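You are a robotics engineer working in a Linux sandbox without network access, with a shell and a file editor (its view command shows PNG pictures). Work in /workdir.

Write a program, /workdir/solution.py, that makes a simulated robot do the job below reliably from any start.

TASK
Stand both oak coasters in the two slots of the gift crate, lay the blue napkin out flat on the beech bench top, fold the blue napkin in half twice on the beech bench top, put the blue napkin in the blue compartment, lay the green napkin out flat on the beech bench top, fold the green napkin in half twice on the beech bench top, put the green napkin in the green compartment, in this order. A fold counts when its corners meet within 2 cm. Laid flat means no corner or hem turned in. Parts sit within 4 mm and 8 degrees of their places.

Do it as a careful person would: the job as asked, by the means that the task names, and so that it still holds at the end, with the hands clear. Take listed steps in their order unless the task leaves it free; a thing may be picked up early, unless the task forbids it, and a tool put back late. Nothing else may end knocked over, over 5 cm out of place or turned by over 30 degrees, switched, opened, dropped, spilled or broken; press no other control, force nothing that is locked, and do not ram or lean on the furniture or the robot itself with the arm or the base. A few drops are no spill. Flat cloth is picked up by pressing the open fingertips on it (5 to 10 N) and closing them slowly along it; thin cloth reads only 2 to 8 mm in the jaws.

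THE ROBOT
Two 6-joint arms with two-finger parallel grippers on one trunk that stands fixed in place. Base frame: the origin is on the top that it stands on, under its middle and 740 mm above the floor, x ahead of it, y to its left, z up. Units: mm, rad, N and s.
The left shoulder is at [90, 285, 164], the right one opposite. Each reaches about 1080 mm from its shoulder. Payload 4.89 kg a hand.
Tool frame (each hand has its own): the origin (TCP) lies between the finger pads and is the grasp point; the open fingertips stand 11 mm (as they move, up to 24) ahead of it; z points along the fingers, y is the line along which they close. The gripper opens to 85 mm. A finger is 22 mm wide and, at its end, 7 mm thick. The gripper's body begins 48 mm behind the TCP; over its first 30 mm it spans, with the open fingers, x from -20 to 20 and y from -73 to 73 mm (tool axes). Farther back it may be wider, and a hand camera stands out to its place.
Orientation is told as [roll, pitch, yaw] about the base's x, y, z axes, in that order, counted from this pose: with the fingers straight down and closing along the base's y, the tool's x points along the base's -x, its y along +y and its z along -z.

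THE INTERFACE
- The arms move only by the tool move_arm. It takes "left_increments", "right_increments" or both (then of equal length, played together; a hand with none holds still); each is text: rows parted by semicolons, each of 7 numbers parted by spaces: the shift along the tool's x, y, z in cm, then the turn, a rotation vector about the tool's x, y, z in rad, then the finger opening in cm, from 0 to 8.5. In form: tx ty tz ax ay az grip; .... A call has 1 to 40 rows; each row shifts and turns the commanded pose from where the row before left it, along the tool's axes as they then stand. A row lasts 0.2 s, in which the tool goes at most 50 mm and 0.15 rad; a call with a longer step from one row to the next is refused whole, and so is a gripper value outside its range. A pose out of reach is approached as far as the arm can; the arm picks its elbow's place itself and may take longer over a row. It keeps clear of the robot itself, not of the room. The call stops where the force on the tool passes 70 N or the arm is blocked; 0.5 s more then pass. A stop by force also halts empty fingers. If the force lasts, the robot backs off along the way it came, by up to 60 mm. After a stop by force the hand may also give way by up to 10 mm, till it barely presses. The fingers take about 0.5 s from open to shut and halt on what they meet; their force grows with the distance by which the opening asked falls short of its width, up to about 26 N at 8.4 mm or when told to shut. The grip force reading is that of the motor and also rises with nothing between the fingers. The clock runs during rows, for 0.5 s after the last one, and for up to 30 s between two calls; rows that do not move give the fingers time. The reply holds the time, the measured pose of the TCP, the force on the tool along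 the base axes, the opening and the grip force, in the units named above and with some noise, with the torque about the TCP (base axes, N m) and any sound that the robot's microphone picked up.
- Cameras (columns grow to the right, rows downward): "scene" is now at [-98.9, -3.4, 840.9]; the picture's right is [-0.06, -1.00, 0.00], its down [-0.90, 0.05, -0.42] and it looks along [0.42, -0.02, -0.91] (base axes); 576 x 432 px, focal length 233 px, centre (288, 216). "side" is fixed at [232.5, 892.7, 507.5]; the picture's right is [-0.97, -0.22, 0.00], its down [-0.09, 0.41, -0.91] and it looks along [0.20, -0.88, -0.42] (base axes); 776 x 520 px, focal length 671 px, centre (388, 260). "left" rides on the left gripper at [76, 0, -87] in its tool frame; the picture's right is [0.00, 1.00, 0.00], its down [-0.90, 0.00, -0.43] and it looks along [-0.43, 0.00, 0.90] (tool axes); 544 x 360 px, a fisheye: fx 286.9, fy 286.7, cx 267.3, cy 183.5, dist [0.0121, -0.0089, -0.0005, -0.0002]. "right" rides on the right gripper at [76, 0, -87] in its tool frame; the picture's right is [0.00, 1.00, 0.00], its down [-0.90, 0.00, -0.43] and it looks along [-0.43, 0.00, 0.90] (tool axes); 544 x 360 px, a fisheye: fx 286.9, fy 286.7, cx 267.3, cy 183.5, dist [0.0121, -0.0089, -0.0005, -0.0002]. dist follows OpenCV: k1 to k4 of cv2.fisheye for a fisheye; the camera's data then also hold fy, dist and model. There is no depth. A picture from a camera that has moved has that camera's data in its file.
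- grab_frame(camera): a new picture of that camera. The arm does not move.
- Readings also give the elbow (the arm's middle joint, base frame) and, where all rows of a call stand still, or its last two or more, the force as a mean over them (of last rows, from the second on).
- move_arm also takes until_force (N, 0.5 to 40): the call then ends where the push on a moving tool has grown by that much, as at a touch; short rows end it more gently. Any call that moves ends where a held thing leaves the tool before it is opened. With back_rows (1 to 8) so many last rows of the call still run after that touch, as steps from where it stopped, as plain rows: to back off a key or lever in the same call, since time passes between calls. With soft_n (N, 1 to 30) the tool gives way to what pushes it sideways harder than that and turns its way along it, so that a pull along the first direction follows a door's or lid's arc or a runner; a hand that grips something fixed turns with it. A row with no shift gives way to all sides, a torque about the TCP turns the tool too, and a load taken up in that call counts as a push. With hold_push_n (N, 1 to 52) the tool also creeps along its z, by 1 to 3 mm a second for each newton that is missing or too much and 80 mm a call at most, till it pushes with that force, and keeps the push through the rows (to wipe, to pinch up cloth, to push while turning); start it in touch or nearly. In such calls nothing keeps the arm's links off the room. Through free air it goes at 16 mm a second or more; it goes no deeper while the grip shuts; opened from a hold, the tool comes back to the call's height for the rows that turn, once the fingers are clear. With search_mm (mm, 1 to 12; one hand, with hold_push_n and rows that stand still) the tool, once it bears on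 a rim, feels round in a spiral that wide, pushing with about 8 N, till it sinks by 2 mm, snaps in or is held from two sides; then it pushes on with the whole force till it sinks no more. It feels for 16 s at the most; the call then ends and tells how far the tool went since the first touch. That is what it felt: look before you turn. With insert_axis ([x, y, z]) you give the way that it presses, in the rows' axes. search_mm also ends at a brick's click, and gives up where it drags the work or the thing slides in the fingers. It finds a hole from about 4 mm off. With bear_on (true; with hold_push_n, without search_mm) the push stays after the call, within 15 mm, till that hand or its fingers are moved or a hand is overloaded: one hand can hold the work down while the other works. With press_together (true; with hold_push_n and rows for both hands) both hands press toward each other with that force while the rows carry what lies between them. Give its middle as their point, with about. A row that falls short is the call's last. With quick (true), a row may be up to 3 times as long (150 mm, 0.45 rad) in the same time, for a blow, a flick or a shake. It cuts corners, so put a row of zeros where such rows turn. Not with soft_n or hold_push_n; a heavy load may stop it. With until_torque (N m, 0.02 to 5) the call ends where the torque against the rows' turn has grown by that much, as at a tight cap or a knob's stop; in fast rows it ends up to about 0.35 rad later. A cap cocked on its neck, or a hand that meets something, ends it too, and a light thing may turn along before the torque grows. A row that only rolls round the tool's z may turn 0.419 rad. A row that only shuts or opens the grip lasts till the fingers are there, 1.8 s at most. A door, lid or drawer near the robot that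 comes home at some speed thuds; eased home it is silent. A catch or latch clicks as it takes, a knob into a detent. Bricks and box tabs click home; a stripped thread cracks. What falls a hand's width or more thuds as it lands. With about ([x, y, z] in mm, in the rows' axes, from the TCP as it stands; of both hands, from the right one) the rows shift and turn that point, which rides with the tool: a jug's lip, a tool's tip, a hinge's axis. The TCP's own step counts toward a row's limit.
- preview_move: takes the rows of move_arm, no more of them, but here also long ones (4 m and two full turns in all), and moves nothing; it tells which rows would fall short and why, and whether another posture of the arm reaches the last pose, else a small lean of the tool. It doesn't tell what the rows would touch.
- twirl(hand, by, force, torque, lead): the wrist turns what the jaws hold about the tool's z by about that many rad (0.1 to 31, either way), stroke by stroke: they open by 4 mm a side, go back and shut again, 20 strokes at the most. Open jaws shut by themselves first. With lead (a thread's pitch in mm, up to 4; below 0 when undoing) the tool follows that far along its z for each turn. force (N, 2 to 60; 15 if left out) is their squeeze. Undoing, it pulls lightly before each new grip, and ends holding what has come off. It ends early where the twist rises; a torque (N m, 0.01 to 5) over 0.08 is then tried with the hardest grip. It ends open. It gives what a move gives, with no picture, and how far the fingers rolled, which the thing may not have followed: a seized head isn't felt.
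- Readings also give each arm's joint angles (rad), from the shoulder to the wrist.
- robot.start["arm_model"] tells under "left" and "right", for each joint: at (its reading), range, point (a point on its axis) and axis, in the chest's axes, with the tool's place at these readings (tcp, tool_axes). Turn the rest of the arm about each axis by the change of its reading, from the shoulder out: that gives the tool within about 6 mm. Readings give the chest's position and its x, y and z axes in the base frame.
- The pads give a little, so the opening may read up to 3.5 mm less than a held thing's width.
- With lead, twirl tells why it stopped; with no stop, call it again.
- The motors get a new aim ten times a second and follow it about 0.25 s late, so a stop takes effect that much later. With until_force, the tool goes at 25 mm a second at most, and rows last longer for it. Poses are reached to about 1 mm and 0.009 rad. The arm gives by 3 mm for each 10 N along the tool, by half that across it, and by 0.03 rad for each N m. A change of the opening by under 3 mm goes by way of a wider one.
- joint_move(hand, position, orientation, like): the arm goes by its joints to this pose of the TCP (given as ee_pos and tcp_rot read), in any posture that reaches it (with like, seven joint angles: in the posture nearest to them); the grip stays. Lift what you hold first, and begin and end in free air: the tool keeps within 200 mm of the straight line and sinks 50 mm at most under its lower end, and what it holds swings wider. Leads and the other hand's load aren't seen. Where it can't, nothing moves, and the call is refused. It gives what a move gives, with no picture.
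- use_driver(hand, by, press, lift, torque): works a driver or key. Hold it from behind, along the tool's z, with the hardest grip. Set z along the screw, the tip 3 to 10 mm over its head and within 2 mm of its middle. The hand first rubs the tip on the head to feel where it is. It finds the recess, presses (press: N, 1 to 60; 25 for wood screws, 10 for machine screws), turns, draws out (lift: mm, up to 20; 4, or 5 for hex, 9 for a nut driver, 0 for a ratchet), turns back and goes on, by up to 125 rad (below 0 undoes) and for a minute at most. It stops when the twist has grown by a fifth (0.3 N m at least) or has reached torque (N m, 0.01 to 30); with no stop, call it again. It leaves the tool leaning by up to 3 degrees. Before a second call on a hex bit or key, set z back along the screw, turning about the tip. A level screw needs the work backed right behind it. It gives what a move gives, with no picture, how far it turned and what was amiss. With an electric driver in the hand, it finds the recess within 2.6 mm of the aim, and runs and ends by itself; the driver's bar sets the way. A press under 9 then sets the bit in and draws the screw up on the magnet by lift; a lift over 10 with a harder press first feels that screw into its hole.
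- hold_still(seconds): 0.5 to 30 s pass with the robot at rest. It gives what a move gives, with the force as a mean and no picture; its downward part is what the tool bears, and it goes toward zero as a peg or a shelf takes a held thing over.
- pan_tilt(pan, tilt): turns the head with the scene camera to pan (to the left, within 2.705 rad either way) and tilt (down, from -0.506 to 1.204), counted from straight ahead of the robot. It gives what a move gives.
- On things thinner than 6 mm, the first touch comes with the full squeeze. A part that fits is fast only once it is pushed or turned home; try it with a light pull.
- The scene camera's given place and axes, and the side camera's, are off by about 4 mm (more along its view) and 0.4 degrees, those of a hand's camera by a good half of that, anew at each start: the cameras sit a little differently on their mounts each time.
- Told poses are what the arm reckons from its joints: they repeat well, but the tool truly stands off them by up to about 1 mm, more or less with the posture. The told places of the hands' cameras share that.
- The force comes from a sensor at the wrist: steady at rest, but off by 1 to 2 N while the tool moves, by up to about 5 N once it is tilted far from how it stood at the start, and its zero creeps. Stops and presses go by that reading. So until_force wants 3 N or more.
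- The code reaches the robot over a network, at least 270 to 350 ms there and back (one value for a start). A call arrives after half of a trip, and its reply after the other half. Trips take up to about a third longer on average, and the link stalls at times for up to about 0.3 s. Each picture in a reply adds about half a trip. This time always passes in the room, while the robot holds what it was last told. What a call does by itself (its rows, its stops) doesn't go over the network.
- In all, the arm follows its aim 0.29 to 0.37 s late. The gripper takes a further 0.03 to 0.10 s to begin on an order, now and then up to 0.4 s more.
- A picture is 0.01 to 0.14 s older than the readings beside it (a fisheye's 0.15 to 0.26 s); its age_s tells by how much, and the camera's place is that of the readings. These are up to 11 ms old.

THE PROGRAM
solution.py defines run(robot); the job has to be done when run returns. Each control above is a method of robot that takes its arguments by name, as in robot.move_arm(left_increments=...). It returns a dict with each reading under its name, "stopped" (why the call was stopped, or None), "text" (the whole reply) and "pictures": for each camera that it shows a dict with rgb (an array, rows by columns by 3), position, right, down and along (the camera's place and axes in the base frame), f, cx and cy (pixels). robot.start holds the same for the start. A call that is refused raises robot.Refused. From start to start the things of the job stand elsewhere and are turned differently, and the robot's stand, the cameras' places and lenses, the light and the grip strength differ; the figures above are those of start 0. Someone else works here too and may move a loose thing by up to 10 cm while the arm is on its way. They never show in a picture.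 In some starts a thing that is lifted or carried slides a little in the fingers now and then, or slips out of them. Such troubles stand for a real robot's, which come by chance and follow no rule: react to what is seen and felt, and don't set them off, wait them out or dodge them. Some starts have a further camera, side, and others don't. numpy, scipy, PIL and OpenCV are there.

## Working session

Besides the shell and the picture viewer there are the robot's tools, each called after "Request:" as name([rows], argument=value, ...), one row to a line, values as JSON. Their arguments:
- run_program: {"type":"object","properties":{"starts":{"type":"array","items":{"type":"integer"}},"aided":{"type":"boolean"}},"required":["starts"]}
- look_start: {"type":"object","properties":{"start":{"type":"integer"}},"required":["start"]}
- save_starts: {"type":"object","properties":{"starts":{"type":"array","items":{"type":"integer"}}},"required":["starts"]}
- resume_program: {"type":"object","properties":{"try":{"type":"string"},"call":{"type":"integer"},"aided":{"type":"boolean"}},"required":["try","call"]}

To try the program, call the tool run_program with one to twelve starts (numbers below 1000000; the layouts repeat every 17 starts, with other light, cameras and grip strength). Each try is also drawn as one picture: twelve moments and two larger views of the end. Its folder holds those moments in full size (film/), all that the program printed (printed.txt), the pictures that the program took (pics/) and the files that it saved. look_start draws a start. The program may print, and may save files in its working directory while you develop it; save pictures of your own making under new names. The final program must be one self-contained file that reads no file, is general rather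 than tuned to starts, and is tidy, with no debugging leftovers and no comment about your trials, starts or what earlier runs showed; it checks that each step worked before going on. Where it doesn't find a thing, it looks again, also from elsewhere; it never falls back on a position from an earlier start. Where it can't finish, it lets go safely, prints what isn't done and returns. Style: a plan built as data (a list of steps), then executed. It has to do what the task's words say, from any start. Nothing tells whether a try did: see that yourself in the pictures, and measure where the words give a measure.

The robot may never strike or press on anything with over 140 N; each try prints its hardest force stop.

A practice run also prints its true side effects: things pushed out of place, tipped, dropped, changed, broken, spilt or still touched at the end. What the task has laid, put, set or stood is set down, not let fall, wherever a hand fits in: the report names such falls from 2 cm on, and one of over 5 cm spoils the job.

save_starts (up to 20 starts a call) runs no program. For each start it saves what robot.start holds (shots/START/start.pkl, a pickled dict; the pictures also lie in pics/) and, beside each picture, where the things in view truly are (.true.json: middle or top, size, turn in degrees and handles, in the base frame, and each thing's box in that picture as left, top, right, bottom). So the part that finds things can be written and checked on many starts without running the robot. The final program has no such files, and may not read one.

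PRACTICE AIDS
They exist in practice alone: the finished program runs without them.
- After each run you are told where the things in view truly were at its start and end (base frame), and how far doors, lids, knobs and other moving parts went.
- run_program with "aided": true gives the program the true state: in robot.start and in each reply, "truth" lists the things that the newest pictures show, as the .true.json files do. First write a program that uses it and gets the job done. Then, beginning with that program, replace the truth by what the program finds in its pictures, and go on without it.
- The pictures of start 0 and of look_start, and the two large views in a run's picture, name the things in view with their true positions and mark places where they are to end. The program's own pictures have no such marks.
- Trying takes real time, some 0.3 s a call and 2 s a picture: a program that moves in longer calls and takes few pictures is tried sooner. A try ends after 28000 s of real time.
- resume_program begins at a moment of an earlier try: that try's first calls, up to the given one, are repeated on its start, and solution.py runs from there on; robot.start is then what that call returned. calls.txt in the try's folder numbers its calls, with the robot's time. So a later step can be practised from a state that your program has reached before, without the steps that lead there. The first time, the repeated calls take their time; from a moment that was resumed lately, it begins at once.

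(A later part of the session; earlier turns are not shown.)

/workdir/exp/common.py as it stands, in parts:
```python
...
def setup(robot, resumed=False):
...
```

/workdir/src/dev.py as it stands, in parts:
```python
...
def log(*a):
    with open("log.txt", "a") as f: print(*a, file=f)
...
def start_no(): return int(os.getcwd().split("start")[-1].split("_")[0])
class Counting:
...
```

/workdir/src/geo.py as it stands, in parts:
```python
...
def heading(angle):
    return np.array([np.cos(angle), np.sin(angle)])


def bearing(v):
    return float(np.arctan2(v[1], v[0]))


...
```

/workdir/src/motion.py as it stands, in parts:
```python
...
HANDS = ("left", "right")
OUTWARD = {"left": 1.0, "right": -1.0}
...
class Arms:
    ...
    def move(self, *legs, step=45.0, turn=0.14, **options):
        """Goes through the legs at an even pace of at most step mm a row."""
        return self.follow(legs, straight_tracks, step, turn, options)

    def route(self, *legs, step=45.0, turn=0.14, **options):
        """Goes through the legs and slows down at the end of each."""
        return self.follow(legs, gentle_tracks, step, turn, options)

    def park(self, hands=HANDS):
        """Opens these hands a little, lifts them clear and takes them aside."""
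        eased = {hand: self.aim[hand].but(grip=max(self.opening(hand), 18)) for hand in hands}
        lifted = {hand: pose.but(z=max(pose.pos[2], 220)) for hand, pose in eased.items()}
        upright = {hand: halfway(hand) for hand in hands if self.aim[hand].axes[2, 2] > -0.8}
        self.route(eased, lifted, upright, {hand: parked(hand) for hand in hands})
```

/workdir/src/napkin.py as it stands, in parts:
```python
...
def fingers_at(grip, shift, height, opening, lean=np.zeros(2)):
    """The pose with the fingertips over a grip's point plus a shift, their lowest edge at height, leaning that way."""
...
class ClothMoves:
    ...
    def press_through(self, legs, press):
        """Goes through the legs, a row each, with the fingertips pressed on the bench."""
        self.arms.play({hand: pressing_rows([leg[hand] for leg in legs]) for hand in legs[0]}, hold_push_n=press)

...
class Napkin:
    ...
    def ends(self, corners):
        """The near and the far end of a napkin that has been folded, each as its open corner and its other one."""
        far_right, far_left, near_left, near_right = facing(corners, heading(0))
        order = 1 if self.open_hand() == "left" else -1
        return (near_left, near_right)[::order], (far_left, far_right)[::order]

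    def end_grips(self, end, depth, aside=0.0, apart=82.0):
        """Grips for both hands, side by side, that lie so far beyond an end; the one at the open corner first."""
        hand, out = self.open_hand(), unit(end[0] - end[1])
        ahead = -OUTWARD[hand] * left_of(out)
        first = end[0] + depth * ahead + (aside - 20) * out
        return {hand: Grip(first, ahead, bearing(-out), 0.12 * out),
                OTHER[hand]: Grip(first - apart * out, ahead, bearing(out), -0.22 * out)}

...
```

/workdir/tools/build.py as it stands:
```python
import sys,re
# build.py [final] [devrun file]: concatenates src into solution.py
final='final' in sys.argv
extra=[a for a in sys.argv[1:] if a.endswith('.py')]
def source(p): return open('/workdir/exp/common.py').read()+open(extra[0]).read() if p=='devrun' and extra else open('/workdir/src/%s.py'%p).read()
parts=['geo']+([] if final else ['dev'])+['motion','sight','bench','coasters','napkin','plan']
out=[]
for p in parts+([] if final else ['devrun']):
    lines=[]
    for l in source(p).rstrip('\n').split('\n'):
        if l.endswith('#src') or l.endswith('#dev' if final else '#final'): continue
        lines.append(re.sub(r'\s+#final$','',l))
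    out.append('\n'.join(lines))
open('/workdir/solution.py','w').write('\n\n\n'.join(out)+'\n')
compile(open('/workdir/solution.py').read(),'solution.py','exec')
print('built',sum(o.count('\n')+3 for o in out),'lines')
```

Request:
run_program(starts=[132,134,137,140,141,142,143,133], aided=true)

```text
start 132: the program ran to its end; ended at 184 s after 86 calls; force stops 8, the hardest at 70 N; side effects: none; picture: runs/057_start132/film.png
truly, at the start (base frame, mm): oak coaster middle [596.0, 324.0, 53.0], turned 32.0 degrees; oak coaster middle [567.0, 371.0, 53.0], turned 32.0 degrees; blue napkin middle [455.0, -378.0, 21.0], its own corners [[453.0, -402.0, 1.0], [529.0, -397.0, 2.0], [520.0, -364.0, 9.0], [360.0, -345.0, 1.0]], 23% lying open; beech bench top top [325.0, -125.0, 0.0], turned -90.0 degrees; blue compartment top [475.0, -233.0, 6.0], turned 0.0 degrees; green napkin middle [484.0, 157.0, 19.0], its own corners [[474.0, 151.0, 1.0], [578.0, 165.0, 2.0], [533.0, 169.0, 29.0], [357.0, 148.0, 1.0]], 24% lying open; green compartment top [475.0, -17.0, 6.0], turned 0.0 degrees; light switch rocker middle [735.0, 200.0, 403.0], turned to 7.0 degrees (shut -7.0, open 7.0); coaster holder middle [582.0, 347.0, 12.0], turned 32.0 degrees; plywood gift crate middle [475.0, -125.0, 18.0], turned 0.0 degrees; yellow t-shirt middle [270.0, 300.0, 33.0], its own corners (two of the hem, then the upper outer ends) [[306.0, 387.0, 2.0], [179.0, 286.0, 2.0], [253.0, 263.0, 1.0], [357.0, 339.0, 1.0]], the middle of its top edge [317.0, 230.0, 10.0], 21% lying open; red t-shirt middle [270.0, -551.0, 34.0], its own corners (two of the hem, then the upper outer ends) [[357.0, -586.0, 2.0], [258.0, -459.0, 2.0], [233.0, -534.0, 1.0],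 [309.0, -637.0, 1.0]], the middle of its top edge [200.0, -597.0, 10.0], 21% lying open; folded teal t-shirt middle [522.0, -616.0, 30.0], turned -89.0 degrees
truly, at the end (base frame, mm): oak coaster middle [475.0, -112.0, 51.0], turned 0.0 degrees; oak coaster middle [475.0, -137.0, 51.0], turned 0.0 degrees; blue napkin middle [455.0, -378.0, 21.0], its own corners [[453.0, -402.0, 1.0], [529.0, -397.0, 2.0], [520.0, -364.0, 9.0], [360.0, -345.0, 1.0]], 23% lying open; beech bench top top [325.0, -125.0, 0.0], turned -90.0 degrees; blue compartment top [475.0, -233.0, 6.0], turned 0.0 degrees; green napkin middle [484.0, 157.0, 19.0], its own corners [[474.0, 151.0, 1.0], [578.0, 165.0, 2.0], [533.0, 169.0, 29.0], [357.0, 148.0, 1.0]], 24% lying open; green compartment top [475.0, -17.0, 6.0], turned 0.0 degrees; yellow t-shirt middle [270.0, 300.0, 33.0], its own corners (two of the hem, then the upper outer ends) [[306.0, 387.0, 2.0], [179.0, 286.0, 2.0], [253.0, 263.0, 1.0], [357.0, 339.0, 1.0]], the middle of its top edge [317.0, 230.0, 10.0], 21% lying open; plywood gift crate middle [475.0, -125.0, 18.0], turned 0.0 degrees; red t-shirt middle [270.0, -551.0, 34.0], its own corners (two of the hem, then the upper outer ends) [[357.0, -586.0, 2.0], [258.0, -459.0, 2.0], [233.0, -534.0, 1.0], [309.0, -637.0, 1.0]], the middle of its top edge [200.0, -597.0, 10.0], 21% lying open; coaster holder middle [582.0, 347.0, 12.0], turned 32.0 degrees; light switch rocker middle [735.0, 200.0, 403.0], turned to 7.0 degrees (shut -7.0, open 7.0)
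truly, parts that move: light switch rocker turns from -7 (shut) to 7 (open) degrees: 7 at the start, 7 to 7 on the way, 7 at the end; door lever turns from 0 (shut) to 40 (open) degrees: -0 at the start, -0 to -0 on the way, -0 at the end

start 134: the program ran to its end; ended at 189 s after 95 calls; force stops 9, the hardest at 70 N; side effects: none; picture: runs/057_start134/film.png
truly, at the start (base frame, mm): oak coaster middle [435.0, 515.0, 53.0], turned 6.0 degrees; oak coaster middle [429.0, 571.0, 53.0], turned 6.0 degrees; blue napkin middle [455.0, -229.0, 21.0], its own corners [[453.0, -252.0, 1.0], [528.0, -247.0, 2.0], [520.0, -214.0, 9.0], [360.0, -195.0, 1.0]], 23% lying open; beech bench top top [325.0, 25.0, 0.0], turned -90.0 degrees; blue compartment top [475.0, -83.0, 6.0], turned 0.0 degrees; green napkin middle [485.0, 292.0, 19.0], its own corners [[486.0, 286.0, 1.0], [585.0, 287.0, 3.0], [528.0, 288.0, 51.0], [377.0, 304.0, 1.0]], 20% lying open; green compartment top [475.0, 133.0, 6.0], turned 0.0 degrees; light switch rocker middle [736.0, 350.0, 403.0], turned to 7.0 degrees (shut -7.0, open 7.0); plywood gift crate middle [475.0, 25.0, 18.0], turned 0.0 degrees; coaster holder middle [432.0, 543.0, 12.0], turned 6.0 degrees; yellow t-shirt middle [271.0, 450.0, 33.0], its own corners (two of the hem, then the upper outer ends) [[306.0, 537.0, 2.0], [179.0, 436.0, 2.0], [253.0, 413.0, 1.0], [357.0, 489.0, 1.0]], the middle of its top edge [317.0, 379.0, 10.0], 21% lying open; folded teal t-shirt middle [522.0, -466.0, 30.0], turned -90.0 degrees; folded teal t-shirt middle [525.0, -464.0, 10.0], turned -91.0 degrees
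truly, at the end (base frame, mm): oak coaster middle [477.0, 36.0, 51.0], turned 0.0 degrees; oak coaster middle [474.0, 12.0, 51.0], turned 0.0 degrees; blue napkin middle [455.0, -229.0, 21.0], its own corners [[453.0, -252.0, 1.0], [528.0, -247.0, 2.0], [519.0, -214.0, 9.0], [360.0, -195.0, 1.0]], 23% lying open; beech bench top top [325.0, 25.0, 0.0], turned -90.0 degrees; blue compartment top [475.0, -84.0, 6.0], turned 0.0 degrees; green napkin middle [485.0, 292.0, 19.0], its own corners [[486.0, 286.0, 1.0], [585.0, 287.0, 3.0], [528.0, 288.0, 51.0], [377.0, 304.0, 1.0]], 20% lying open; green compartment top [475.0, 132.0, 6.0], turned 0.0 degrees; red t-shirt middle [270.0, -401.0, 34.0], its own corners (two of the hem, then the upper outer ends) [[357.0, -436.0, 2.0], [258.0, -309.0, 2.0], [233.0, -384.0, 1.0], [309.0, -487.0, 1.0]], the middle of its top edge [200.0, -447.0, 10.0], 21% lying open; yellow t-shirt middle [271.0, 450.0, 33.0], its own corners (two of the hem, then the upper outer ends) [[306.0, 537.0, 2.0], [179.0, 436.0, 2.0], [253.0, 413.0, 1.0], [357.0, 489.0, 1.0]], the middle of its top edge [317.0, 379.0, 10.0], 21% lying open; folded teal t-shirt middle [522.0, -466.0, 30.0], turned -90.0 degrees; folded teal t-shirt middle [525.0, -464.0, 10.0], turned -91.0 degrees; coaster holder middle [432.0, 543.0, 12.0], turned 6.0 degrees; plywood gift crate middle [475.0, 24.0, 18.0], turned 0.0 degrees; light switch rocker middle [736.0, 350.0, 403.0], turned to 7.0 degrees (shut -7.0, open 7.0)
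truly, parts that move: light switch rocker turns from -7 (shut) to 7 (open) degrees: 7 at the start, 7 to 7 on the way, 7 at the end; door lever turns from 0 (shut) to 40 (open) degrees: -0 at the start, -0 to -0 on the way, -0 at the end

start 137: the program ran to its end; ended at 184 s after 90 calls; force stops 9, the hardest at 70 N; side effects: none; picture: runs/057_start137/film.png
truly, at the start (base frame, mm): oak coaster middle [513.0, 430.0, 53.0], turned -33.0 degrees; oak coaster middle [543.0, 476.0, 53.0], turned -33.0 degrees; blue napkin middle [455.0, -279.0, 21.0], its own corners [[453.0, -302.0, 1.0], [528.0, -297.0, 2.0], [520.0, -264.0, 9.0], [360.0, -245.0, 1.0]], 23% lying open; beech bench top top [325.0, -25.0, 0.0], turned -90.0 degrees; blue compartment top [475.0, -133.0, 6.0], turned 0.0 degrees; green napkin middle [490.0, 257.0, 15.0], its own corners [[489.0, 247.0, 1.0], [571.0, 254.0, 7.0], [597.0, 279.0, 1.0], [371.0, 316.0, 2.0]], 35% lying open; green compartment top [475.0, 83.0, 6.0], turned 0.0 degrees; light switch rocker middle [736.0, 300.0, 403.0], turned to 7.0 degrees (shut -7.0, open 7.0); plywood gift crate middle [475.0, -25.0, 18.0], turned 0.0 degrees; coaster holder middle [528.0, 453.0, 12.0], turned -33.0 degrees; yellow t-shirt middle [271.0, 400.0, 33.0], its own corners (two of the hem, then the upper outer ends) [[306.0, 487.0, 2.0], [179.0, 386.0, 2.0], [253.0, 363.0, 1.0], [357.0, 439.0, 1.0]], the middle of its top edge [317.0, 329.0, 10.0], 21% lying open; folded teal t-shirt middle [522.0, -516.0, 30.0], turned -90.0 degrees; folded teal t-shirt middle [525.0, -514.0, 10.0], turned -91.0 degrees; red t-shirt middle [270.0, -451.0, 34.0], its own corners (two of the hem, then the upper outer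 ends) [[357.0, -486.0, 2.0], [258.0, -359.0, 2.0], [233.0, -434.0, 1.0], [309.0, -537.0, 1.0]], the middle of its top edge [200.0, -497.0, 10.0], 21% lying open
truly, at the end (base frame, mm): oak coaster middle [474.0, -13.0, 51.0], turned 0.0 degrees; oak coaster middle [474.0, -37.0, 51.0], turned 0.0 degrees; blue napkin middle [455.0, -279.0, 21.0], its own corners [[453.0, -302.0, 1.0], [528.0, -297.0, 2.0], [520.0, -264.0, 9.0], [360.0, -245.0, 1.0]], 23% lying open; beech bench top top [325.0, -25.0, 0.0], turned -90.0 degrees; blue compartment top [475.0, -133.0, 6.0], turned 0.0 degrees; green napkin middle [490.0, 257.0, 15.0], its own corners [[489.0, 247.0, 1.0], [571.0, 254.0, 7.0], [597.0, 279.0, 1.0], [371.0, 316.0, 2.0]], 35% lying open; green compartment top [475.0, 83.0, 6.0], turned 0.0 degrees; yellow t-shirt middle [271.0, 400.0, 33.0], its own corners (two of the hem, then the upper outer ends) [[306.0, 487.0, 2.0], [179.0, 386.0, 2.0], [253.0, 363.0, 1.0], [357.0, 439.0, 1.0]], the middle of its top edge [317.0, 329.0, 10.0], 21% lying open; red t-shirt middle [270.0, -451.0, 34.0], its own corners (two of the hem, then the upper outer ends) [[357.0, -486.0, 2.0], [258.0, -359.0, 2.0], [233.0, -434.0, 1.0], [309.0, -537.0, 1.0]], the middle of its top edge [200.0, -497.0, 10.0], 21% lying open; coaster holder middle [528.0, 453.0, 12.0], turned -33.0 degrees; folded teal t-shirt middle [522.0, -516.0, 30.0], turned -90.0 degrees; folded teal t-shirt middle [525.0, -514.0, 10.0], turned -91.0 degrees; plywood gift crate middle [475.0, -25.0, 18.0], turned 0.0 degrees; light switch rocker middle [736.0, 300.0, 403.0], turned to 7.0 degrees (shut -7.0, open 7.0)
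truly, parts that move: light switch rocker turns from -7 (shut) to 7 (open) degrees: 7 at the start, 7 to 7 on the way, 7 at the end; door lever turns from 0 (shut) to 40 (open) degrees: -0 at the start, -0 to -0 on the way, -0 at the end

start 140: the program ran to its end; ended at 201 s after 101 calls; force stops 9, the hardest at 70 N; side effects: none; picture: runs/057_start140/film.png
truly, at the start (base frame, mm): oak coaster middle [464.0, 424.0, 53.0], turned -15.0 degrees; oak coaster middle [478.0, 478.0, 53.0], turned -15.0 degrees; blue napkin middle [455.0, -279.0, 21.0], its own corners [[453.0, -302.0, 1.0], [528.0, -297.0, 2.0], [520.0, -264.0, 9.0], [360.0, -245.0, 1.0]], 23% lying open; beech bench top top [325.0, -25.0, 0.0], turned -90.0 degrees; blue compartment top [475.0, -133.0, 6.0], turned 0.0 degrees; green napkin middle [470.0, 259.0, 15.0], its own corners [[475.0, 239.0, 1.0], [568.0, 271.0, 12.0], [528.0, 263.0, 48.0], [337.0, 266.0, 1.0]], 31% lying open; green compartment top [475.0, 83.0, 6.0], turned 0.0 degrees; light switch rocker middle [736.0, 300.0, 403.0], turned to 7.0 degrees (shut -7.0, open 7.0); plywood gift crate middle [475.0, -25.0, 18.0], turned 0.0 degrees; coaster holder middle [471.0, 451.0, 12.0], turned -15.0 degrees; yellow t-shirt middle [271.0, 400.0, 33.0], its own corners (two of the hem, then the upper outer ends) [[306.0, 487.0, 2.0], [179.0, 386.0, 2.0], [253.0, 363.0, 1.0], [357.0, 439.0, 1.0]], the middle of its top edge [317.0, 329.0, 10.0], 21% lying open
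truly, at the end (base frame, mm): oak coaster middle [476.0, -13.0, 51.0], turned 0.0 degrees; oak coaster middle [477.0, -37.0, 51.0], turned 0.0 degrees; blue napkin middle [455.0, -279.0, 21.0], its own corners [[453.0, -302.0, 1.0], [528.0, -297.0, 2.0], [520.0, -264.0, 9.0], [360.0, -245.0, 1.0]], 23% lying open; beech bench top top [325.0, -25.0, 0.0], turned -90.0 degrees; blue compartment top [475.0, -134.0, 6.0], turned 0.0 degrees; green napkin middle [470.0, 259.0, 15.0], its own corners [[475.0, 239.0, 1.0], [568.0, 271.0, 12.0], [528.0, 263.0, 48.0], [337.0, 266.0, 1.0]], 31% lying open; green compartment top [475.0, 83.0, 6.0], turned 0.0 degrees; yellow t-shirt middle [271.0, 400.0, 33.0], its own corners (two of the hem, then the upper outer ends) [[306.0, 487.0, 2.0], [179.0, 386.0, 2.0], [253.0, 363.0, 1.0], [357.0, 439.0, 1.0]], the middle of its top edge [317.0, 329.0, 10.0], 21% lying open; red t-shirt middle [270.0, -451.0, 34.0], its own corners (two of the hem, then the upper outer ends) [[357.0, -486.0, 2.0], [258.0, -359.0, 2.0], [233.0, -434.0, 1.0], [309.0, -537.0, 1.0]], the middle of its top edge [200.0, -497.0, 10.0], 21% lying open; coaster holder middle [472.0, 452.0, 12.0], turned -15.0 degrees; folded teal t-shirt middle [522.0, -516.0, 30.0], turned -90.0 degrees; folded teal t-shirt middle [525.0, -514.0, 10.0], turned -91.0 degrees; plywood gift crate middle [475.0, -25.0, 18.0], turned 0.0 degrees; light switch rocker middle [736.0, 300.0, 403.0], turned to 7.0 degrees (shut -7.0, open 7.0)
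truly, parts that move: light switch rocker turns from -7 (shut) to 7 (open) degrees: 7 at the start, 7 to 7 on the way, 7 at the end; door lever turns from 0 (shut) to 40 (open) degrees: -0 at the start, -0 to -0 on the way, -0 at the end

start 141: the program ran to its end; ended at 221 s after 117 calls; force stops 8, the hardest at 70 N; side effects: none; picture: runs/057_start141/film.png
truly, at the start (base frame, mm): oak coaster middle [466.0, 464.0, 53.0], turned -16.0 degrees; oak coaster middle [481.0, 518.0, 53.0], turned -16.0 degrees; blue napkin middle [455.0, -228.0, 21.0], its own corners [[453.0, -252.0, 1.0], [529.0, -247.0, 2.0], [520.0, -214.0, 9.0], [360.0, -195.0, 1.0]], 23% lying open; beech bench top top [325.0, 25.0, 0.0], turned -90.0 degrees; blue compartment top [475.0, -83.0, 6.0], turned 0.0 degrees; green napkin middle [491.0, 287.0, 16.0], its own corners [[479.0, 252.0, 1.0], [568.0, 334.0, 1.0], [537.0, 301.0, 23.0], [394.0, 321.0, 1.0]], 29% lying open; green compartment top [475.0, 133.0, 6.0], turned 0.0 degrees; light switch rocker middle [735.0, 350.0, 403.0], turned to 7.0 degrees (shut -7.0, open 7.0); plywood gift crate middle [475.0, 25.0, 18.0], turned 0.0 degrees; coaster holder middle [473.0, 491.0, 12.0], turned -16.0 degrees; yellow t-shirt middle [270.0, 450.0, 33.0], its own corners (two of the hem, then the upper outer ends) [[306.0, 537.0, 2.0], [178.0, 436.0, 2.0], [253.0, 413.0, 1.0], [357.0, 489.0, 1.0]], the middle of its top edge [317.0, 380.0, 10.0], 21% lying open
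truly, at the end (base frame, mm): oak coaster middle [475.0, 38.0, 51.0], turned 0.0 degrees; oak coaster middle [474.0, 13.0, 51.0], turned 0.0 degrees; blue napkin middle [455.0, -228.0, 21.0], its own corners [[453.0, -252.0, 1.0], [529.0, -247.0, 2.0], [520.0, -214.0, 9.0], [360.0, -195.0, 1.0]], 23% lying open; beech bench top top [325.0, 25.0, 0.0], turned -90.0 degrees; blue compartment top [475.0, -83.0, 6.0], turned 0.0 degrees; green napkin middle [491.0, 287.0, 16.0], its own corners [[479.0, 252.0, 1.0], [568.0, 334.0, 1.0], [537.0, 301.0, 23.0], [394.0, 321.0, 1.0]], 29% lying open; green compartment top [475.0, 133.0, 6.0], turned 0.0 degrees; red t-shirt middle [270.0, -401.0, 34.0], its own corners (two of the hem, then the upper outer ends) [[357.0, -436.0, 2.0], [258.0, -309.0, 2.0], [233.0, -384.0, 1.0], [309.0, -487.0, 1.0]], the middle of its top edge [200.0, -447.0, 10.0], 21% lying open; yellow t-shirt middle [270.0, 450.0, 33.0], its own corners (two of the hem, then the upper outer ends) [[306.0, 537.0, 2.0], [178.0, 436.0, 2.0], [253.0, 413.0, 1.0], [357.0, 489.0, 1.0]], the middle of its top edge [317.0, 380.0, 10.0], 21% lying open; folded teal t-shirt middle [522.0, -466.0, 30.0], turned -89.0 degrees; coaster holder middle [474.0, 492.0, 12.0], turned -15.0 degrees; folded teal t-shirt middle [525.0, -464.0, 10.0], turned -91.0 degrees; plywood gift crate middle [475.0, 25.0, 18.0], turned 0.0 degrees; light switch rocker middle [735.0, 350.0, 403.0], turned to 7.0 degrees (shut -7.0, open 7.0)
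truly, parts that move: light switch rocker turns from -7 (shut) to 7 (open) degrees: 7 at the start, 7 to 7 on the way, 7 at the end; door lever turns from 0 (shut) to 40 (open) degrees: -0 at the start, -0 to -0 on the way, -0 at the end

start 142: the program ran to its end; ended at 196 s after 101 calls; force stops 9, the hardest at 70 N; side effects: none; picture: runs/057_start142/film.png
truly, at the start (base frame, mm): oak coaster middle [492.0, 460.0, 53.0], turned 24.0 degrees; oak coaster middle [469.0, 512.0, 53.0], turned 24.0 degrees; blue napkin middle [455.0, -279.0, 21.0], its own corners [[453.0, -302.0, 1.0], [528.0, -297.0, 2.0], [520.0, -264.0, 9.0], [360.0, -245.0, 1.0]], 23% lying open; beech bench top top [325.0, -25.0, 0.0], turned -90.0 degrees; blue compartment top [475.0, -133.0, 6.0], turned 0.0 degrees; green napkin middle [494.0, 255.0, 18.0], its own corners [[499.0, 240.0, 1.0], [571.0, 270.0, 2.0], [562.0, 234.0, 27.0], [448.0, 218.0, 8.0]], 18% lying open; green compartment top [475.0, 83.0, 6.0], turned 0.0 degrees; light switch rocker middle [736.0, 300.0, 403.0], turned to 7.0 degrees (shut -7.0, open 7.0); coaster holder middle [481.0, 486.0, 12.0], turned 24.0 degrees; plywood gift crate middle [475.0, -25.0, 18.0], turned 0.0 degrees; yellow t-shirt middle [271.0, 400.0, 33.0], its own corners (two of the hem, then the upper outer ends) [[306.0, 487.0, 2.0], [179.0, 386.0, 2.0], [253.0, 363.0, 1.0], [357.0, 439.0, 1.0]], the middle of its top edge [317.0, 329.0, 10.0], 21% lying open; folded teal t-shirt middle [522.0, -516.0, 30.0], turned -90.0 degrees; folded teal t-shirt middle [525.0, -514.0, 10.0], turned -91.0 degrees
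truly, at the end (base frame, mm): oak coaster middle [477.0, -37.0, 51.0], turned 0.0 degrees; oak coaster middle [473.0, -12.0, 51.0], turned 0.0 degrees; blue napkin middle [455.0, -279.0, 21.0], its own corners [[453.0, -302.0, 1.0], [528.0, -297.0, 2.0], [520.0, -264.0, 9.0], [360.0, -245.0, 1.0]], 23% lying open; beech bench top top [325.0, -25.0, 0.0], turned -90.0 degrees; blue compartment top [475.0, -133.0, 6.0], turned 0.0 degrees; green napkin middle [494.0, 255.0, 18.0], its own corners [[499.0, 240.0, 1.0], [571.0, 270.0, 2.0], [562.0, 234.0, 27.0], [448.0, 218.0, 8.0]], 18% lying open; green compartment top [475.0, 83.0, 6.0], turned 0.0 degrees; yellow t-shirt middle [271.0, 400.0, 33.0], its own corners (two of the hem, then the upper outer ends) [[306.0, 487.0, 2.0], [179.0, 386.0, 2.0], [253.0, 363.0, 1.0], [357.0, 439.0, 1.0]], the middle of its top edge [317.0, 329.0, 10.0], 21% lying open; red t-shirt middle [270.0, -451.0, 34.0], its own corners (two of the hem, then the upper outer ends) [[357.0, -486.0, 2.0], [258.0, -359.0, 2.0], [233.0, -434.0, 1.0], [309.0, -537.0, 1.0]], the middle of its top edge [200.0, -497.0, 10.0], 21% lying open; coaster holder middle [481.0, 485.0, 12.0], turned 24.0 degrees; folded teal t-shirt middle [522.0, -516.0, 30.0], turned -90.0 degrees; folded teal t-shirt middle [525.0, -514.0, 10.0], turned -91.0 degrees; plywood gift crate middle [475.0, -25.0, 18.0], turned 0.0 degrees; light switch rocker middle [736.0, 300.0, 403.0], turned to 7.0 degrees (shut -7.0, open 7.0)
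truly, parts that move: light switch rocker turns from -7 (shut) to 7 (open) degrees: 7 at the start, 7 to 7 on the way, 7 at the end; door lever turns from 0 (shut) to 40 (open) degrees: -0 at the start, -0 to -0 on the way, -0 at the end

start 143: the program ran to its end; ended at 203 s after 98 calls; force stops 9, the hardest at 70 N; side effects: none; picture: runs/057_start143/film.png
truly, at the start (base frame, mm): oak coaster middle [607.0, 344.0, 53.0], turned -2.0 degrees; oak coaster middle [609.0, 400.0, 53.0], turned -2.0 degrees; blue napkin middle [455.0, -279.0, 21.0], its own corners [[453.0, -302.0, 1.0], [528.0, -297.0, 2.0], [520.0, -264.0, 9.0], [360.0, -245.0, 1.0]], 23% lying open; beech bench top top [325.0, -25.0, 0.0], turned -90.0 degrees; blue compartment top [475.0, -133.0, 6.0], turned 0.0 degrees; green napkin middle [478.0, 249.0, 13.0], its own corners [[502.0, 227.0, 1.0], [565.0, 269.0, 11.0], [560.0, 286.0, 4.0], [340.0, 278.0, 1.0]], 39% lying open; green compartment top [475.0, 83.0, 6.0], turned 0.0 degrees; light switch rocker middle [736.0, 300.0, 403.0], turned to 7.0 degrees (shut -7.0, open 7.0); plywood gift crate middle [475.0, -25.0, 18.0], turned 0.0 degrees; coaster holder middle [608.0, 372.0, 12.0], turned -2.0 degrees; folded teal t-shirt middle [522.0, -516.0, 30.0], turned -90.0 degrees; folded teal t-shirt middle [525.0, -514.0, 10.0], turned -91.0 degrees
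truly, at the end (base frame, mm): oak coaster middle [477.0, -13.0, 51.0], turned 0.0 degrees; oak coaster middle [478.0, -37.0, 51.0], turned 0.0 degrees; blue napkin middle [455.0, -279.0, 21.0], its own corners [[453.0, -302.0, 1.0], [528.0, -297.0, 2.0], [520.0, -264.0, 9.0], [360.0, -245.0, 1.0]], 23% lying open; beech bench top top [325.0, -25.0, 0.0], turned -90.0 degrees; blue compartment top [476.0, -133.0, 6.0], turned 0.0 degrees; green napkin middle [478.0, 249.0, 13.0], its own corners [[502.0, 227.0, 1.0], [565.0, 269.0, 11.0], [560.0, 286.0, 4.0], [340.0, 278.0, 1.0]], 39% lying open; green compartment top [476.0, 83.0, 6.0], turned 0.0 degrees; yellow t-shirt middle [271.0, 400.0, 33.0], its own corners (two of the hem, then the upper outer ends) [[306.0, 487.0, 2.0], [179.0, 386.0, 2.0], [253.0, 363.0, 1.0], [357.0, 439.0, 1.0]], the middle of its top edge [317.0, 329.0, 10.0], 21% lying open; red t-shirt middle [270.0, -451.0, 34.0], its own corners (two of the hem, then the upper outer ends) [[357.0, -486.0, 2.0], [258.0, -359.0, 2.0], [233.0, -434.0, 1.0], [309.0, -537.0, 1.0]], the middle of its top edge [200.0, -497.0, 10.0], 21% lying open; folded teal t-shirt middle [522.0, -516.0, 30.0], turned -90.0 degrees; coaster holder middle [608.0, 373.0, 12.0], turned -2.0 degrees; folded teal t-shirt middle [525.0, -514.0, 10.0], turned -91.0 degrees; plywood gift crate middle [476.0, -25.0, 18.0], turned 0.0 degrees; light switch rocker middle [736.0, 300.0, 403.0], turned to 7.0 degrees (shut -7.0, open 7.0)
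truly, parts that move: light switch rocker turns from -7 (shut) to 7 (open) degrees: 7 at the start, 7 to 7 on the way, 7 at the end; door lever turns from 0 (shut) to 40 (open) degrees: -0 at the start, -0 to -0 on the way, -0 at the end

start 133: the program ran to its end; ended at 226 s after 116 calls; force stops 8, the hardest at 70 N; side effects: none; picture: runs/057_start133/film.png
truly, at the start (base frame, mm): oak coaster middle [501.0, 441.0, 53.0], turned -13.0 degrees; oak coaster middle [514.0, 496.0, 53.0], turned -13.0 degrees; blue napkin middle [455.0, -279.0, 21.0], its own corners [[453.0, -302.0, 1.0], [528.0, -297.0, 2.0], [520.0, -264.0, 9.0], [360.0, -245.0, 1.0]], 23% lying open; beech bench top top [325.0, -25.0, 0.0], turned -90.0 degrees; blue compartment top [475.0, -133.0, 6.0], turned 0.0 degrees; green napkin middle [502.0, 255.0, 17.0], its own corners [[501.0, 241.0, 1.0], [591.0, 247.0, 1.0], [552.0, 258.0, 30.0], [377.0, 274.0, 1.0]], 21% lying open; green compartment top [475.0, 83.0, 6.0], turned 0.0 degrees; yellow t-shirt middle [271.0, 400.0, 33.0], its own corners (two of the hem, then the upper outer ends) [[306.0, 487.0, 2.0], [179.0, 386.0, 2.0], [253.0, 363.0, 1.0], [357.0, 439.0, 1.0]], the middle of its top edge [317.0, 330.0, 10.0], 21% lying open; plywood gift crate middle [475.0, -25.0, 18.0], turned 0.0 degrees; coaster holder middle [508.0, 469.0, 12.0], turned -13.0 degrees; folded teal t-shirt middle [522.0, -516.0, 30.0], turned -90.0 degrees; folded teal t-shirt middle [525.0, -514.0, 10.0], turned -91.0 degrees
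truly, at the end (base frame, mm): oak coaster middle [475.0, -13.0, 51.0], turned 0.0 degrees; oak coaster middle [476.0, -37.0, 51.0], turned 0.0 degrees; blue napkin middle [455.0, -279.0, 21.0], its own corners [[453.0, -302.0, 1.0], [528.0, -297.0, 2.0], [520.0, -264.0, 9.0], [360.0, -245.0, 1.0]], 23% lying open; beech bench top top [325.0, -25.0, 0.0], turned -90.0 degrees; blue compartment top [475.0, -133.0, 6.0], turned 0.0 degrees; green napkin middle [502.0, 255.0, 17.0], its own corners [[501.0, 241.0, 1.0], [591.0, 247.0, 1.0], [552.0, 258.0, 30.0], [377.0, 274.0, 1.0]], 21% lying open; green compartment top [475.0, 83.0, 6.0], turned 0.0 degrees; yellow t-shirt middle [271.0, 400.0, 33.0], its own corners (two of the hem, then the upper outer ends) [[306.0, 487.0, 2.0], [179.0, 386.0, 2.0], [253.0, 363.0, 1.0], [357.0, 439.0, 1.0]], the middle of its top edge [317.0, 330.0, 10.0], 21% lying open; red t-shirt middle [270.0, -451.0, 34.0], its own corners (two of the hem, then the upper outer ends) [[357.0, -486.0, 2.0], [258.0, -359.0, 2.0], [233.0, -434.0, 1.0], [309.0, -537.0, 1.0]], the middle of its top edge [200.0, -497.0, 10.0], 21% lying open; coaster holder middle [508.0, 469.0, 12.0], turned -13.0 degrees; folded teal t-shirt middle [522.0, -516.0, 30.0], turned -90.0 degrees; folded teal t-shirt middle [525.0, -514.0, 10.0], turned -91.0 degrees; plywood gift crate middle [475.0, -25.0, 18.0], turned 0.0 degrees; light switch rocker middle [736.0, 300.0, 403.0], turned to 7.0 degrees (shut -7.0, open 7.0)
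truly, parts that move: light switch rocker turns from -7 (shut) to 7 (open) degrees: 7 at the start, 7 to 7 on the way, 7 at the end; door lever turns from 0 (shut) to 40 (open) degrees: -0 at the start, -0 to -0 on the way, -0 at the end
```

```bash
cd /workdir; for s in 132 134 137 140 141 142 143 133; do echo "== $s $(grep -E '^(lowered|DONE)' runs/057_start$s/log.txt | sed -E 's/ t [0-9.]+ L.*//; s/lowered//; s/DONE.*slot/D/; s/ +/ /g' | tr '\n' ';')"; done; for s in 132 141; do grep -E "^(F|TROUBLE|STOP|CRASH)" runs/057_start$s/log.txt | cut -c1-150 | head -30; done
```

```text
== 132  [-1. 0.] to -30.2;D 54.4; [-1. 0.] to -28.3;D 95.4;
== 134  [-1. 0.] to -28.8;D 53.4; [-1. 0.] to 12.9; [-1. -1.3] to 13.0; [-1. 1.3] to -29.9;D 100.3;
== 137  [-1. 0.] to -31.8;D 53.2; [-1. 0.] to -29.5;D 91.9;
== 140  [-1. 0.] to 10.9; [-1. -1.3] to 11.1; [-1. 1.3] to 11.1; [-1. -2.6] to -30.8;D 66.6; [-1. 0.] to 10.5; [-1. -1.3] to -31.6;D 111.0;
== 141  [-1. 0.] to 11.2; [-1. -1.3] to 12.0; [-1. 1.3] to 11.4; [-1. -2.6] to 11.8; [-1. 2.6] to 11.8; [-1. 0.7] to 11.5; [-1. -0.7] to -30.0;D 83.8; [-1. 0.] to 12.6; [-1. -1.3] to -28.6;D 127.0;
== 142  [-1. 0.] to 11.2; [-1. -1.3] to 11.1; [-1. 1.3] to -31.2;D 60.2; [-1. 0.] to 13.6; [-1. -1.3] to 13.5; [-1. 1.3] to -28.0;D 106.8;
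== 143  [-1. 0.] to 11.4; [-1. -1.3] to -30.8;D 57.9; [-1. 0.] to 12.6; [-1. -1.3] to -4.5; [-4. -1.3] to -30.2;D 109.5;
== 133  [-1. 0.] to -29.4;D 53.6; [-1. 0.] to 12.2; [-1. -1.3] to 12.8; [-1. 1.3] to 12.8; [-1. -2.6] to 12.8; [-1. 2.6] to 12.5; [-1. 0.7] to 12.8; [-1. -0.7] to 12.5; [-1. 2.] to 12.7; [-1. -2.] to -28.6;D 133.8;
F old l z24.9 [-5, -1, 8] r z25.7 [-4, 0, 9]
F settled l z23.5 [-2, 2, 10] r z24.3 [0, -1, 9]
STOP stopped in row 6 (left hand): the force on the tool passed its limit at 70 N (the readings are from after the stop); the commanded pose is now th
TROUBLE 1 stopped in row 6 (left hand): the force on the tool passed i
F settled l z23.4 [0, 6, 10] r z24.3 [0, -4, 8]
F part2 l z23.7 [-2, 7, 17] r z24.1 [0, -3, 15]
STOP stopped in row 3 (left hand): the force on the tool passed its limit at 70 N (the readings are from after the stop); the commanded pose is now th
TROUBLE 2 stopped in row 3 (left hand): the force on the tool passed i
STOP stopped in row 16 (right hand): the force on the tool passed its limit at 70 N (the readings are from after the stop); the commanded pose is now 
TROUBLE 3 stopped in row 16 (right hand): the force on the tool passed
F settled l z23.4 [-2, 3, 9] r z24.3 [2, -5, 9]
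STOP stopped in row 6 (right hand): the force on the tool passed its limit at 70 N (the readings are from after the stop); the commanded pose is now t
TROUBLE 4 stopped in row 6 (right hand): the force on the tool passed 
F settled l z23.2 [0, 6, 10] r z24.7 [-1, -2, 9]
F part2 l z23.2 [0, 1, 14] r z24.5 [-1, 2, 16]
STOP stopped in row 4 (right hand): the force on the tool passed its limit at 70 N (the readings are from after the stop); the commanded pose is now t
TROUBLE 5 stopped in row 4 (right hand): the force on the tool passed 
STOP stopped in row 17 (right hand): the force on the tool passed its limit at 70 N (the readings are from after the stop); the commanded pose is now 
TROUBLE 6 stopped in row 17 (right hand): the force on the tool passed
F settled l z23.3 [0, 5, 10] r z24.2 [1, -4, 6]
STOP stopped in row 4 (right hand): the force on the tool passed its limit at 70 N (the readings are from after the stop); the commanded pose is now t
TROUBLE 7 stopped in row 4 (right hand): the force on the tool passed 
F settled l z23.4 [0, 5, 10] r z24.4 [0, -3, 8]
F part2 l z23.3 [-2, 4, 15] r z24.4 [-3, 4, 15]
STOP stopped in row 4 (left hand): the force on the tool passed its limit at 70 N (the readings are from after the stop); the commanded pose is now th
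TROUBLE 8 stopped in row 4 (left hand): the force on the tool passed i
STOP stopped in row 15 (right hand): the force on the tool passed its limit at 70 N (the readings are from after the stop); the commanded pose is now 
TROUBLE 0 stopped in row 15 (right hand): the force on the tool passed
F settled r z23.7 [0, -4, 7] l z24.3 [-1, 4, 10]
STOP stopped in row 9 (right hand): the force on the tool passed its limit at 70 N (the readings are from after the stop); the commanded pose is now t
TROUBLE 1 stopped in row 9 (right hand): the force on the tool passed 
F settled r z23.6 [0, -4, 8] l z24.4 [-1, 4, 7]
F part2 r z23.5 [-2, 3, 14] l z24.4 [-2, -7, 12]
STOP stopped in row 4 (right hand): the held thing left the tool; the commanded pose is now the measured one
F part6 r z25.4 [0, 0, 0] l z26.3 [-1, 0, 1]
F part8 r z25.2 [-1, -1, 10] l z26.3 [0, 1, 9]
STOP stopped in row 4 (left hand): the force on the tool passed its limit at 70 N (the readings are from after the stop); the commanded pose is now th
TROUBLE 2 stopped in row 4 (left hand): the force on the tool passed i
STOP stopped in row 17 (left hand): the force on the tool passed its limit at 70 N (the readings are from after the stop); the commanded pose is now t
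TROUBLE 3 stopped in row 17 (left hand): the force on the tool passed 
F settled r z23.7 [0, -1, 9] l z24.2 [-1, 4, 6]
STOP stopped in row 8 (left hand): the force on the tool passed its limit at 70 N (the readings are from after the stop); the commanded pose is now th
TROUBLE 4 stopped in row 8 (left hand): the force on the tool passed i
F settled r z23.5 [-1, -4, 10] l z24.4 [-2, 1, 6]
F part2 r z23.3 [-1, -2, 16] l z24.2 [-5, -1, 14]
F part6 r z25.1 [-8, 1, 15] l z26.0 [-3, -2, 13]
STOP stopped in row 2 (right hand): the held thing left the tool; the commanded pose is now the measured one
F part8 r z25.5 [0, -1, 2] l z26.2 [0, 1, 2]
F part12 r z25.2 [-3, -2, 9] l z25.8 [-6, 0, 10]
STOP stopped in row 16 (right hand): the force on the tool passed its limit at 70 N (the readings are from after the stop); the commanded pose is now 
TROUBLE 6 stopped in row 16 (right hand): the force on the tool passed
F settled r z23.5 [-1, -4, 10] l z24.3 [-1, 4, 10]
STOP stopped in row 9 (left hand): the force on the tool passed its limit at 70 N (the readings are from after the stop); the commanded pose is now th
TROUBLE 7 stopped in row 9 (left hand): the force on the tool passed i
F settled r z23.6 [-1, -5, 10] l z24.3 [-1, 3, 7]
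F part2 r z23.5 [-1, -3, 15] l z24.2 [-1, 3, 14]
```

```bash
cd /workdir && cat > exp/e58.py <<'E'
def run(robot):
    robot = Counting(robot)
    arms, bench, moves, nap, act = setup(robot)
    try:
        arms.park()
        nap.held_side = np.array([0, 1.0 if start_no() % 2 else -1.0])
        near, far = nap.ends(np.array([[350, -62.], [350, 62], [98, 62], [98, -62]]))
        base = nap.end_grips(near, 25); opening = 40.0
        V = [dict(), dict(toe=0.1), dict(toe=0.2), dict(toe=-0.2), dict(both=0.2), dict(press=5), dict(shut=8), dict(drop=1.5), dict(drop=-1.5), dict(rows=18)]
        first = True
        for v in V + V[:7]:
            grips = {}
            for h, g in base.items():
                a = v.get("toe", 0) * OUTWARD[h] + v.get("both", 0)
                grips[h] = g._replace(yaw=g.yaw + a, inward=heading(bearing(g.inward) + a))
            def at(height, gap=opening):
                lean = v.get("drop", 0) / (max(gap, 12) + 7)
                return {hand: fingers_at(grip, grip.inward * (opening - gap) / 2, height, gap, -grip.inward * lean) for hand, grip in grips.items()}
            if first: arms.route(at(125), at(18)); first = False
            try:
                arms.move(at(12), step=8); arms.move(at(3), step=5)
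                shut = v.get("shut", 0)
                moves.press_through([at(3, g) for g in [opening] * 7 + list(np.linspace(opening, shut, v.get("rows", 9))) + [shut] * 2], v.get("press", 8))
                log("F", v, [int(arms.reply[h + "_wrist_force"][2]) for h in HANDS])
            except Trouble as e: log("F", v, "stop", str(e)[11:29])
        arms.park()
    except Exception: log("CRASH", traceback.format_exc()[-900:])
E
python3 tools/build.py exp/e58.py
```

```text
built 1650 lines
```

Request:
run_program(starts=[132,133,141], aided=true)

```text
start 132: the program ran to its end; ended at 137 s after 55 calls; force stops 16, the hardest at 70 N; side effects: none; picture: runs/058_start132/film.png
truly, at the start (base frame, mm): oak coaster middle [596.0, 324.0, 53.0], turned 32.0 degrees; oak coaster middle [567.0, 371.0, 53.0], turned 32.0 degrees; blue napkin middle [455.0, -378.0, 21.0], its own corners [[453.0, -402.0, 1.0], [529.0, -397.0, 2.0], [520.0, -364.0, 9.0], [360.0, -345.0, 1.0]], 23% lying open; beech bench top top [325.0, -125.0, 0.0], turned -90.0 degrees; blue compartment top [475.0, -233.0, 6.0], turned 0.0 degrees; green napkin middle [484.0, 157.0, 19.0], its own corners [[474.0, 151.0, 1.0], [578.0, 165.0, 2.0], [533.0, 169.0, 29.0], [357.0, 148.0, 1.0]], 24% lying open; green compartment top [475.0, -17.0, 6.0], turned 0.0 degrees; light switch rocker middle [735.0, 200.0, 403.0], turned to 7.0 degrees (shut -7.0, open 7.0); coaster holder middle [582.0, 347.0, 12.0], turned 32.0 degrees; plywood gift crate middle [475.0, -125.0, 18.0], turned 0.0 degrees; yellow t-shirt middle [270.0, 300.0, 33.0], its own corners (two of the hem, then the upper outer ends) [[306.0, 387.0, 2.0], [179.0, 286.0, 2.0], [253.0, 263.0,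 1.0], [357.0, 339.0, 1.0]], the middle of its top edge [317.0, 230.0, 10.0], 21% lying open; red t-shirt middle [270.0, -551.0, 34.0], its own corners (two of the hem, then the upper outer ends) [[357.0, -586.0, 2.0], [258.0, -459.0, 2.0], [233.0, -534.0, 1.0], [309.0, -637.0, 1.0]], the middle of its top edge [200.0, -597.0, 10.0], 21% lying open; folded teal t-shirt middle [522.0, -616.0, 30.0], turned -89.0 degrees
truly, at the end (base frame, mm): oak coaster middle [596.0, 324.0, 53.0], turned 32.0 degrees; oak coaster middle [567.0, 371.0, 53.0], turned 32.0 degrees; blue napkin middle [455.0, -378.0, 21.0], its own corners [[453.0, -402.0, 1.0], [529.0, -397.0, 2.0], [520.0, -364.0, 9.0], [360.0, -345.0, 1.0]], 23% lying open; beech bench top top [325.0, -125.0, 0.0], turned -90.0 degrees; blue compartment top [475.0, -233.0, 6.0], turned 0.0 degrees; green napkin middle [484.0, 157.0, 19.0], its own corners [[474.0, 151.0, 1.0], [578.0, 165.0, 2.0], [533.0, 169.0, 29.0], [357.0, 148.0, 1.0]], 24% lying open; green compartment top [475.0, -17.0, 6.0], turned 0.0 degrees; yellow t-shirt middle [270.0, 300.0, 33.0], its own corners (two of the hem, then the upper outer ends) [[306.0, 387.0, 2.0], [179.0, 286.0, 2.0], [253.0, 263.0, 1.0], [357.0, 339.0, 1.0]], the middle of its top edge [317.0, 230.0, 10.0], 21% lying open; plywood gift crate middle [475.0, -125.0, 18.0], turned 0.0 degrees; red t-shirt middle [270.0, -551.0, 34.0], its own corners (two of the hem, then the upper outer ends) [[357.0, -586.0, 2.0], [258.0, -459.0, 2.0], [233.0, -534.0, 1.0], [309.0, -637.0, 1.0]], the middle of its top edge [200.0, -597.0, 10.0], 21% lying open; coaster holder middle [582.0, 347.0, 12.0], turned 32.0 degrees; light switch rocker middle [735.0, 200.0, 403.0], turned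 to 7.0 degrees (shut -7.0, open 7.0)
truly, parts that move: light switch rocker turns from -7 (shut) to 7 (open) degrees: 7 at the start, 7 to 7 on the way, 7 at the end

start 133: the program ran to its end; ended at 136 s after 54 calls; force stops 13, the hardest at 70 N; side effects: none; picture: runs/058_start133/film.png
truly, at the start (base frame, mm): oak coaster middle [501.0, 441.0, 53.0], turned -13.0 degrees; oak coaster middle [514.0, 496.0, 53.0], turned -13.0 degrees; blue napkin middle [455.0, -279.0, 21.0], its own corners [[453.0, -302.0, 1.0], [528.0, -297.0, 2.0], [520.0, -264.0, 9.0], [360.0, -245.0, 1.0]], 23% lying open; beech bench top top [325.0, -25.0, 0.0], turned -90.0 degrees; blue compartment top [475.0, -133.0, 6.0], turned 0.0 degrees; green napkin middle [502.0, 255.0, 17.0], its own corners [[501.0, 241.0, 1.0], [591.0, 247.0, 1.0], [552.0, 258.0, 30.0], [377.0, 274.0, 1.0]], 21% lying open; green compartment top [475.0, 83.0, 6.0], turned 0.0 degrees; yellow t-shirt middle [271.0, 400.0, 33.0], its own corners (two of the hem, then the upper outer ends) [[306.0, 487.0, 2.0], [179.0, 386.0, 2.0], [253.0, 363.0, 1.0], [357.0, 439.0, 1.0]], the middle of its top edge [317.0, 330.0, 10.0], 21% lying open; plywood gift crate middle [475.0, -25.0, 18.0], turned 0.0 degrees; coaster holder middle [508.0, 469.0, 12.0], turned -13.0 degrees; folded teal t-shirt middle [522.0, -516.0, 30.0], turned -90.0 degrees; folded teal t-shirt middle [525.0, -514.0, 10.0], turned -91.0 degrees
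truly, at the end (base frame, mm): oak coaster middle [501.0, 441.0, 53.0], turned -13.0 degrees; oak coaster middle [514.0, 496.0, 53.0], turned -13.0 degrees; blue napkin middle [455.0, -279.0, 21.0], its own corners [[453.0, -302.0, 1.0], [528.0, -297.0, 2.0], [520.0, -264.0, 9.0], [360.0, -245.0, 1.0]], 23% lying open; beech bench top top [325.0, -25.0, 0.0], turned -90.0 degrees; blue compartment top [475.0, -133.0, 6.0], turned 0.0 degrees; green napkin middle [502.0, 255.0, 17.0], its own corners [[501.0, 241.0, 1.0], [591.0, 247.0, 1.0], [552.0, 258.0, 30.0], [377.0, 274.0, 1.0]], 21% lying open; green compartment top [475.0, 83.0, 6.0], turned 0.0 degrees; yellow t-shirt middle [271.0, 400.0, 33.0], its own corners (two of the hem, then the upper outer ends) [[306.0, 487.0, 2.0], [179.0, 386.0, 2.0], [253.0, 363.0, 1.0], [357.0, 439.0, 1.0]], the middle of its top edge [317.0, 330.0, 10.0], 21% lying open; red t-shirt middle [270.0, -451.0, 34.0], its own corners (two of the hem, then the upper outer ends) [[357.0, -486.0, 2.0], [258.0, -359.0, 2.0], [233.0, -434.0, 1.0], [309.0, -537.0, 1.0]], the middle of its top edge [200.0, -497.0, 10.0], 21% lying open; coaster holder middle [508.0, 469.0, 12.0], turned -13.0 degrees; folded teal t-shirt middle [522.0, -516.0, 30.0], turned -90.0 degrees; folded teal t-shirt middle [525.0, -514.0, 10.0], turned -91.0 degrees; plywood gift crate middle [475.0, -25.0, 18.0], turned 0.0 degrees; light switch rocker middle [736.0, 300.0, 403.0], turned to 7.0 degrees (shut -7.0, open 7.0)
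truly, parts that move: light switch rocker turns from -7 (shut) to 7 (open) degrees: 7 at the start, 7 to 7 on the way, 7 at the end

start 141: the program ran to its end; ended at 132 s after 54 calls; force stops 11, the hardest at 70 N; side effects: none; picture: runs/058_start141/film.png
truly, at the start (base frame, mm): oak coaster middle [466.0, 464.0, 53.0], turned -16.0 degrees; oak coaster middle [481.0, 518.0, 53.0], turned -16.0 degrees; blue napkin middle [455.0, -228.0, 21.0], its own corners [[453.0, -252.0, 1.0], [529.0, -247.0, 2.0], [520.0, -214.0, 9.0], [360.0, -195.0, 1.0]], 23% lying open; beech bench top top [325.0, 25.0, 0.0], turned -90.0 degrees; blue compartment top [475.0, -83.0, 6.0], turned 0.0 degrees; green napkin middle [491.0, 287.0, 16.0], its own corners [[479.0, 252.0, 1.0], [568.0, 334.0, 1.0], [537.0, 301.0, 23.0], [394.0, 321.0, 1.0]], 29% lying open; green compartment top [475.0, 133.0, 6.0], turned 0.0 degrees; light switch rocker middle [735.0, 350.0, 403.0], turned to 7.0 degrees (shut -7.0, open 7.0); plywood gift crate middle [475.0, 25.0, 18.0], turned 0.0 degrees; coaster holder middle [473.0, 491.0, 12.0], turned -16.0 degrees; yellow t-shirt middle [270.0, 450.0, 33.0], its own corners (two of the hem, then the upper outer ends) [[306.0, 537.0, 2.0], [178.0, 436.0, 2.0], [253.0, 413.0, 1.0], [357.0, 489.0, 1.0]], the middle of its top edge [317.0, 380.0, 10.0], 21% lying open
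truly, at the end (base frame, mm): oak coaster middle [466.0, 464.0, 53.0], turned -16.0 degrees; oak coaster middle [481.0, 518.0, 53.0], turned -16.0 degrees; blue napkin middle [455.0, -228.0, 21.0], its own corners [[453.0, -252.0, 1.0], [529.0, -247.0, 2.0], [520.0, -214.0, 9.0], [360.0, -195.0, 1.0]], 23% lying open; beech bench top top [325.0, 25.0, 0.0], turned -90.0 degrees; blue compartment top [475.0, -83.0, 6.0], turned 0.0 degrees; green napkin middle [491.0, 287.0, 16.0], its own corners [[479.0, 252.0, 1.0], [568.0, 334.0, 1.0], [537.0, 301.0, 23.0], [394.0, 321.0, 1.0]], 29% lying open; green compartment top [475.0, 133.0, 6.0], turned 0.0 degrees; red t-shirt middle [270.0, -401.0, 34.0], its own corners (two of the hem, then the upper outer ends) [[357.0, -436.0, 2.0], [258.0, -309.0, 2.0], [233.0, -384.0, 1.0], [309.0, -487.0, 1.0]], the middle of its top edge [200.0, -447.0, 10.0], 21% lying open; yellow t-shirt middle [270.0, 450.0, 33.0], its own corners (two of the hem, then the upper outer ends) [[306.0, 537.0, 2.0], [178.0, 436.0, 2.0], [253.0, 413.0, 1.0], [357.0, 489.0, 1.0]], the middle of its top edge [317.0, 380.0, 10.0], 21% lying open; folded teal t-shirt middle [522.0, -466.0, 30.0], turned -89.0 degrees; coaster holder middle [473.0, 491.0, 12.0], turned -16.0 degrees; folded teal t-shirt middle [525.0, -464.0, 10.0], turned -91.0 degrees; plywood gift crate middle [475.0, 25.0, 18.0], turned 0.0 degrees; light switch rocker middle [735.0, 350.0, 403.0], turned to 7.0 degrees (shut -7.0, open 7.0)
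truly, parts that move: light switch rocker turns from -7 (shut) to 7 (open) degrees: 7 at the start, 7 to 7 on the way, 7 at the end
```

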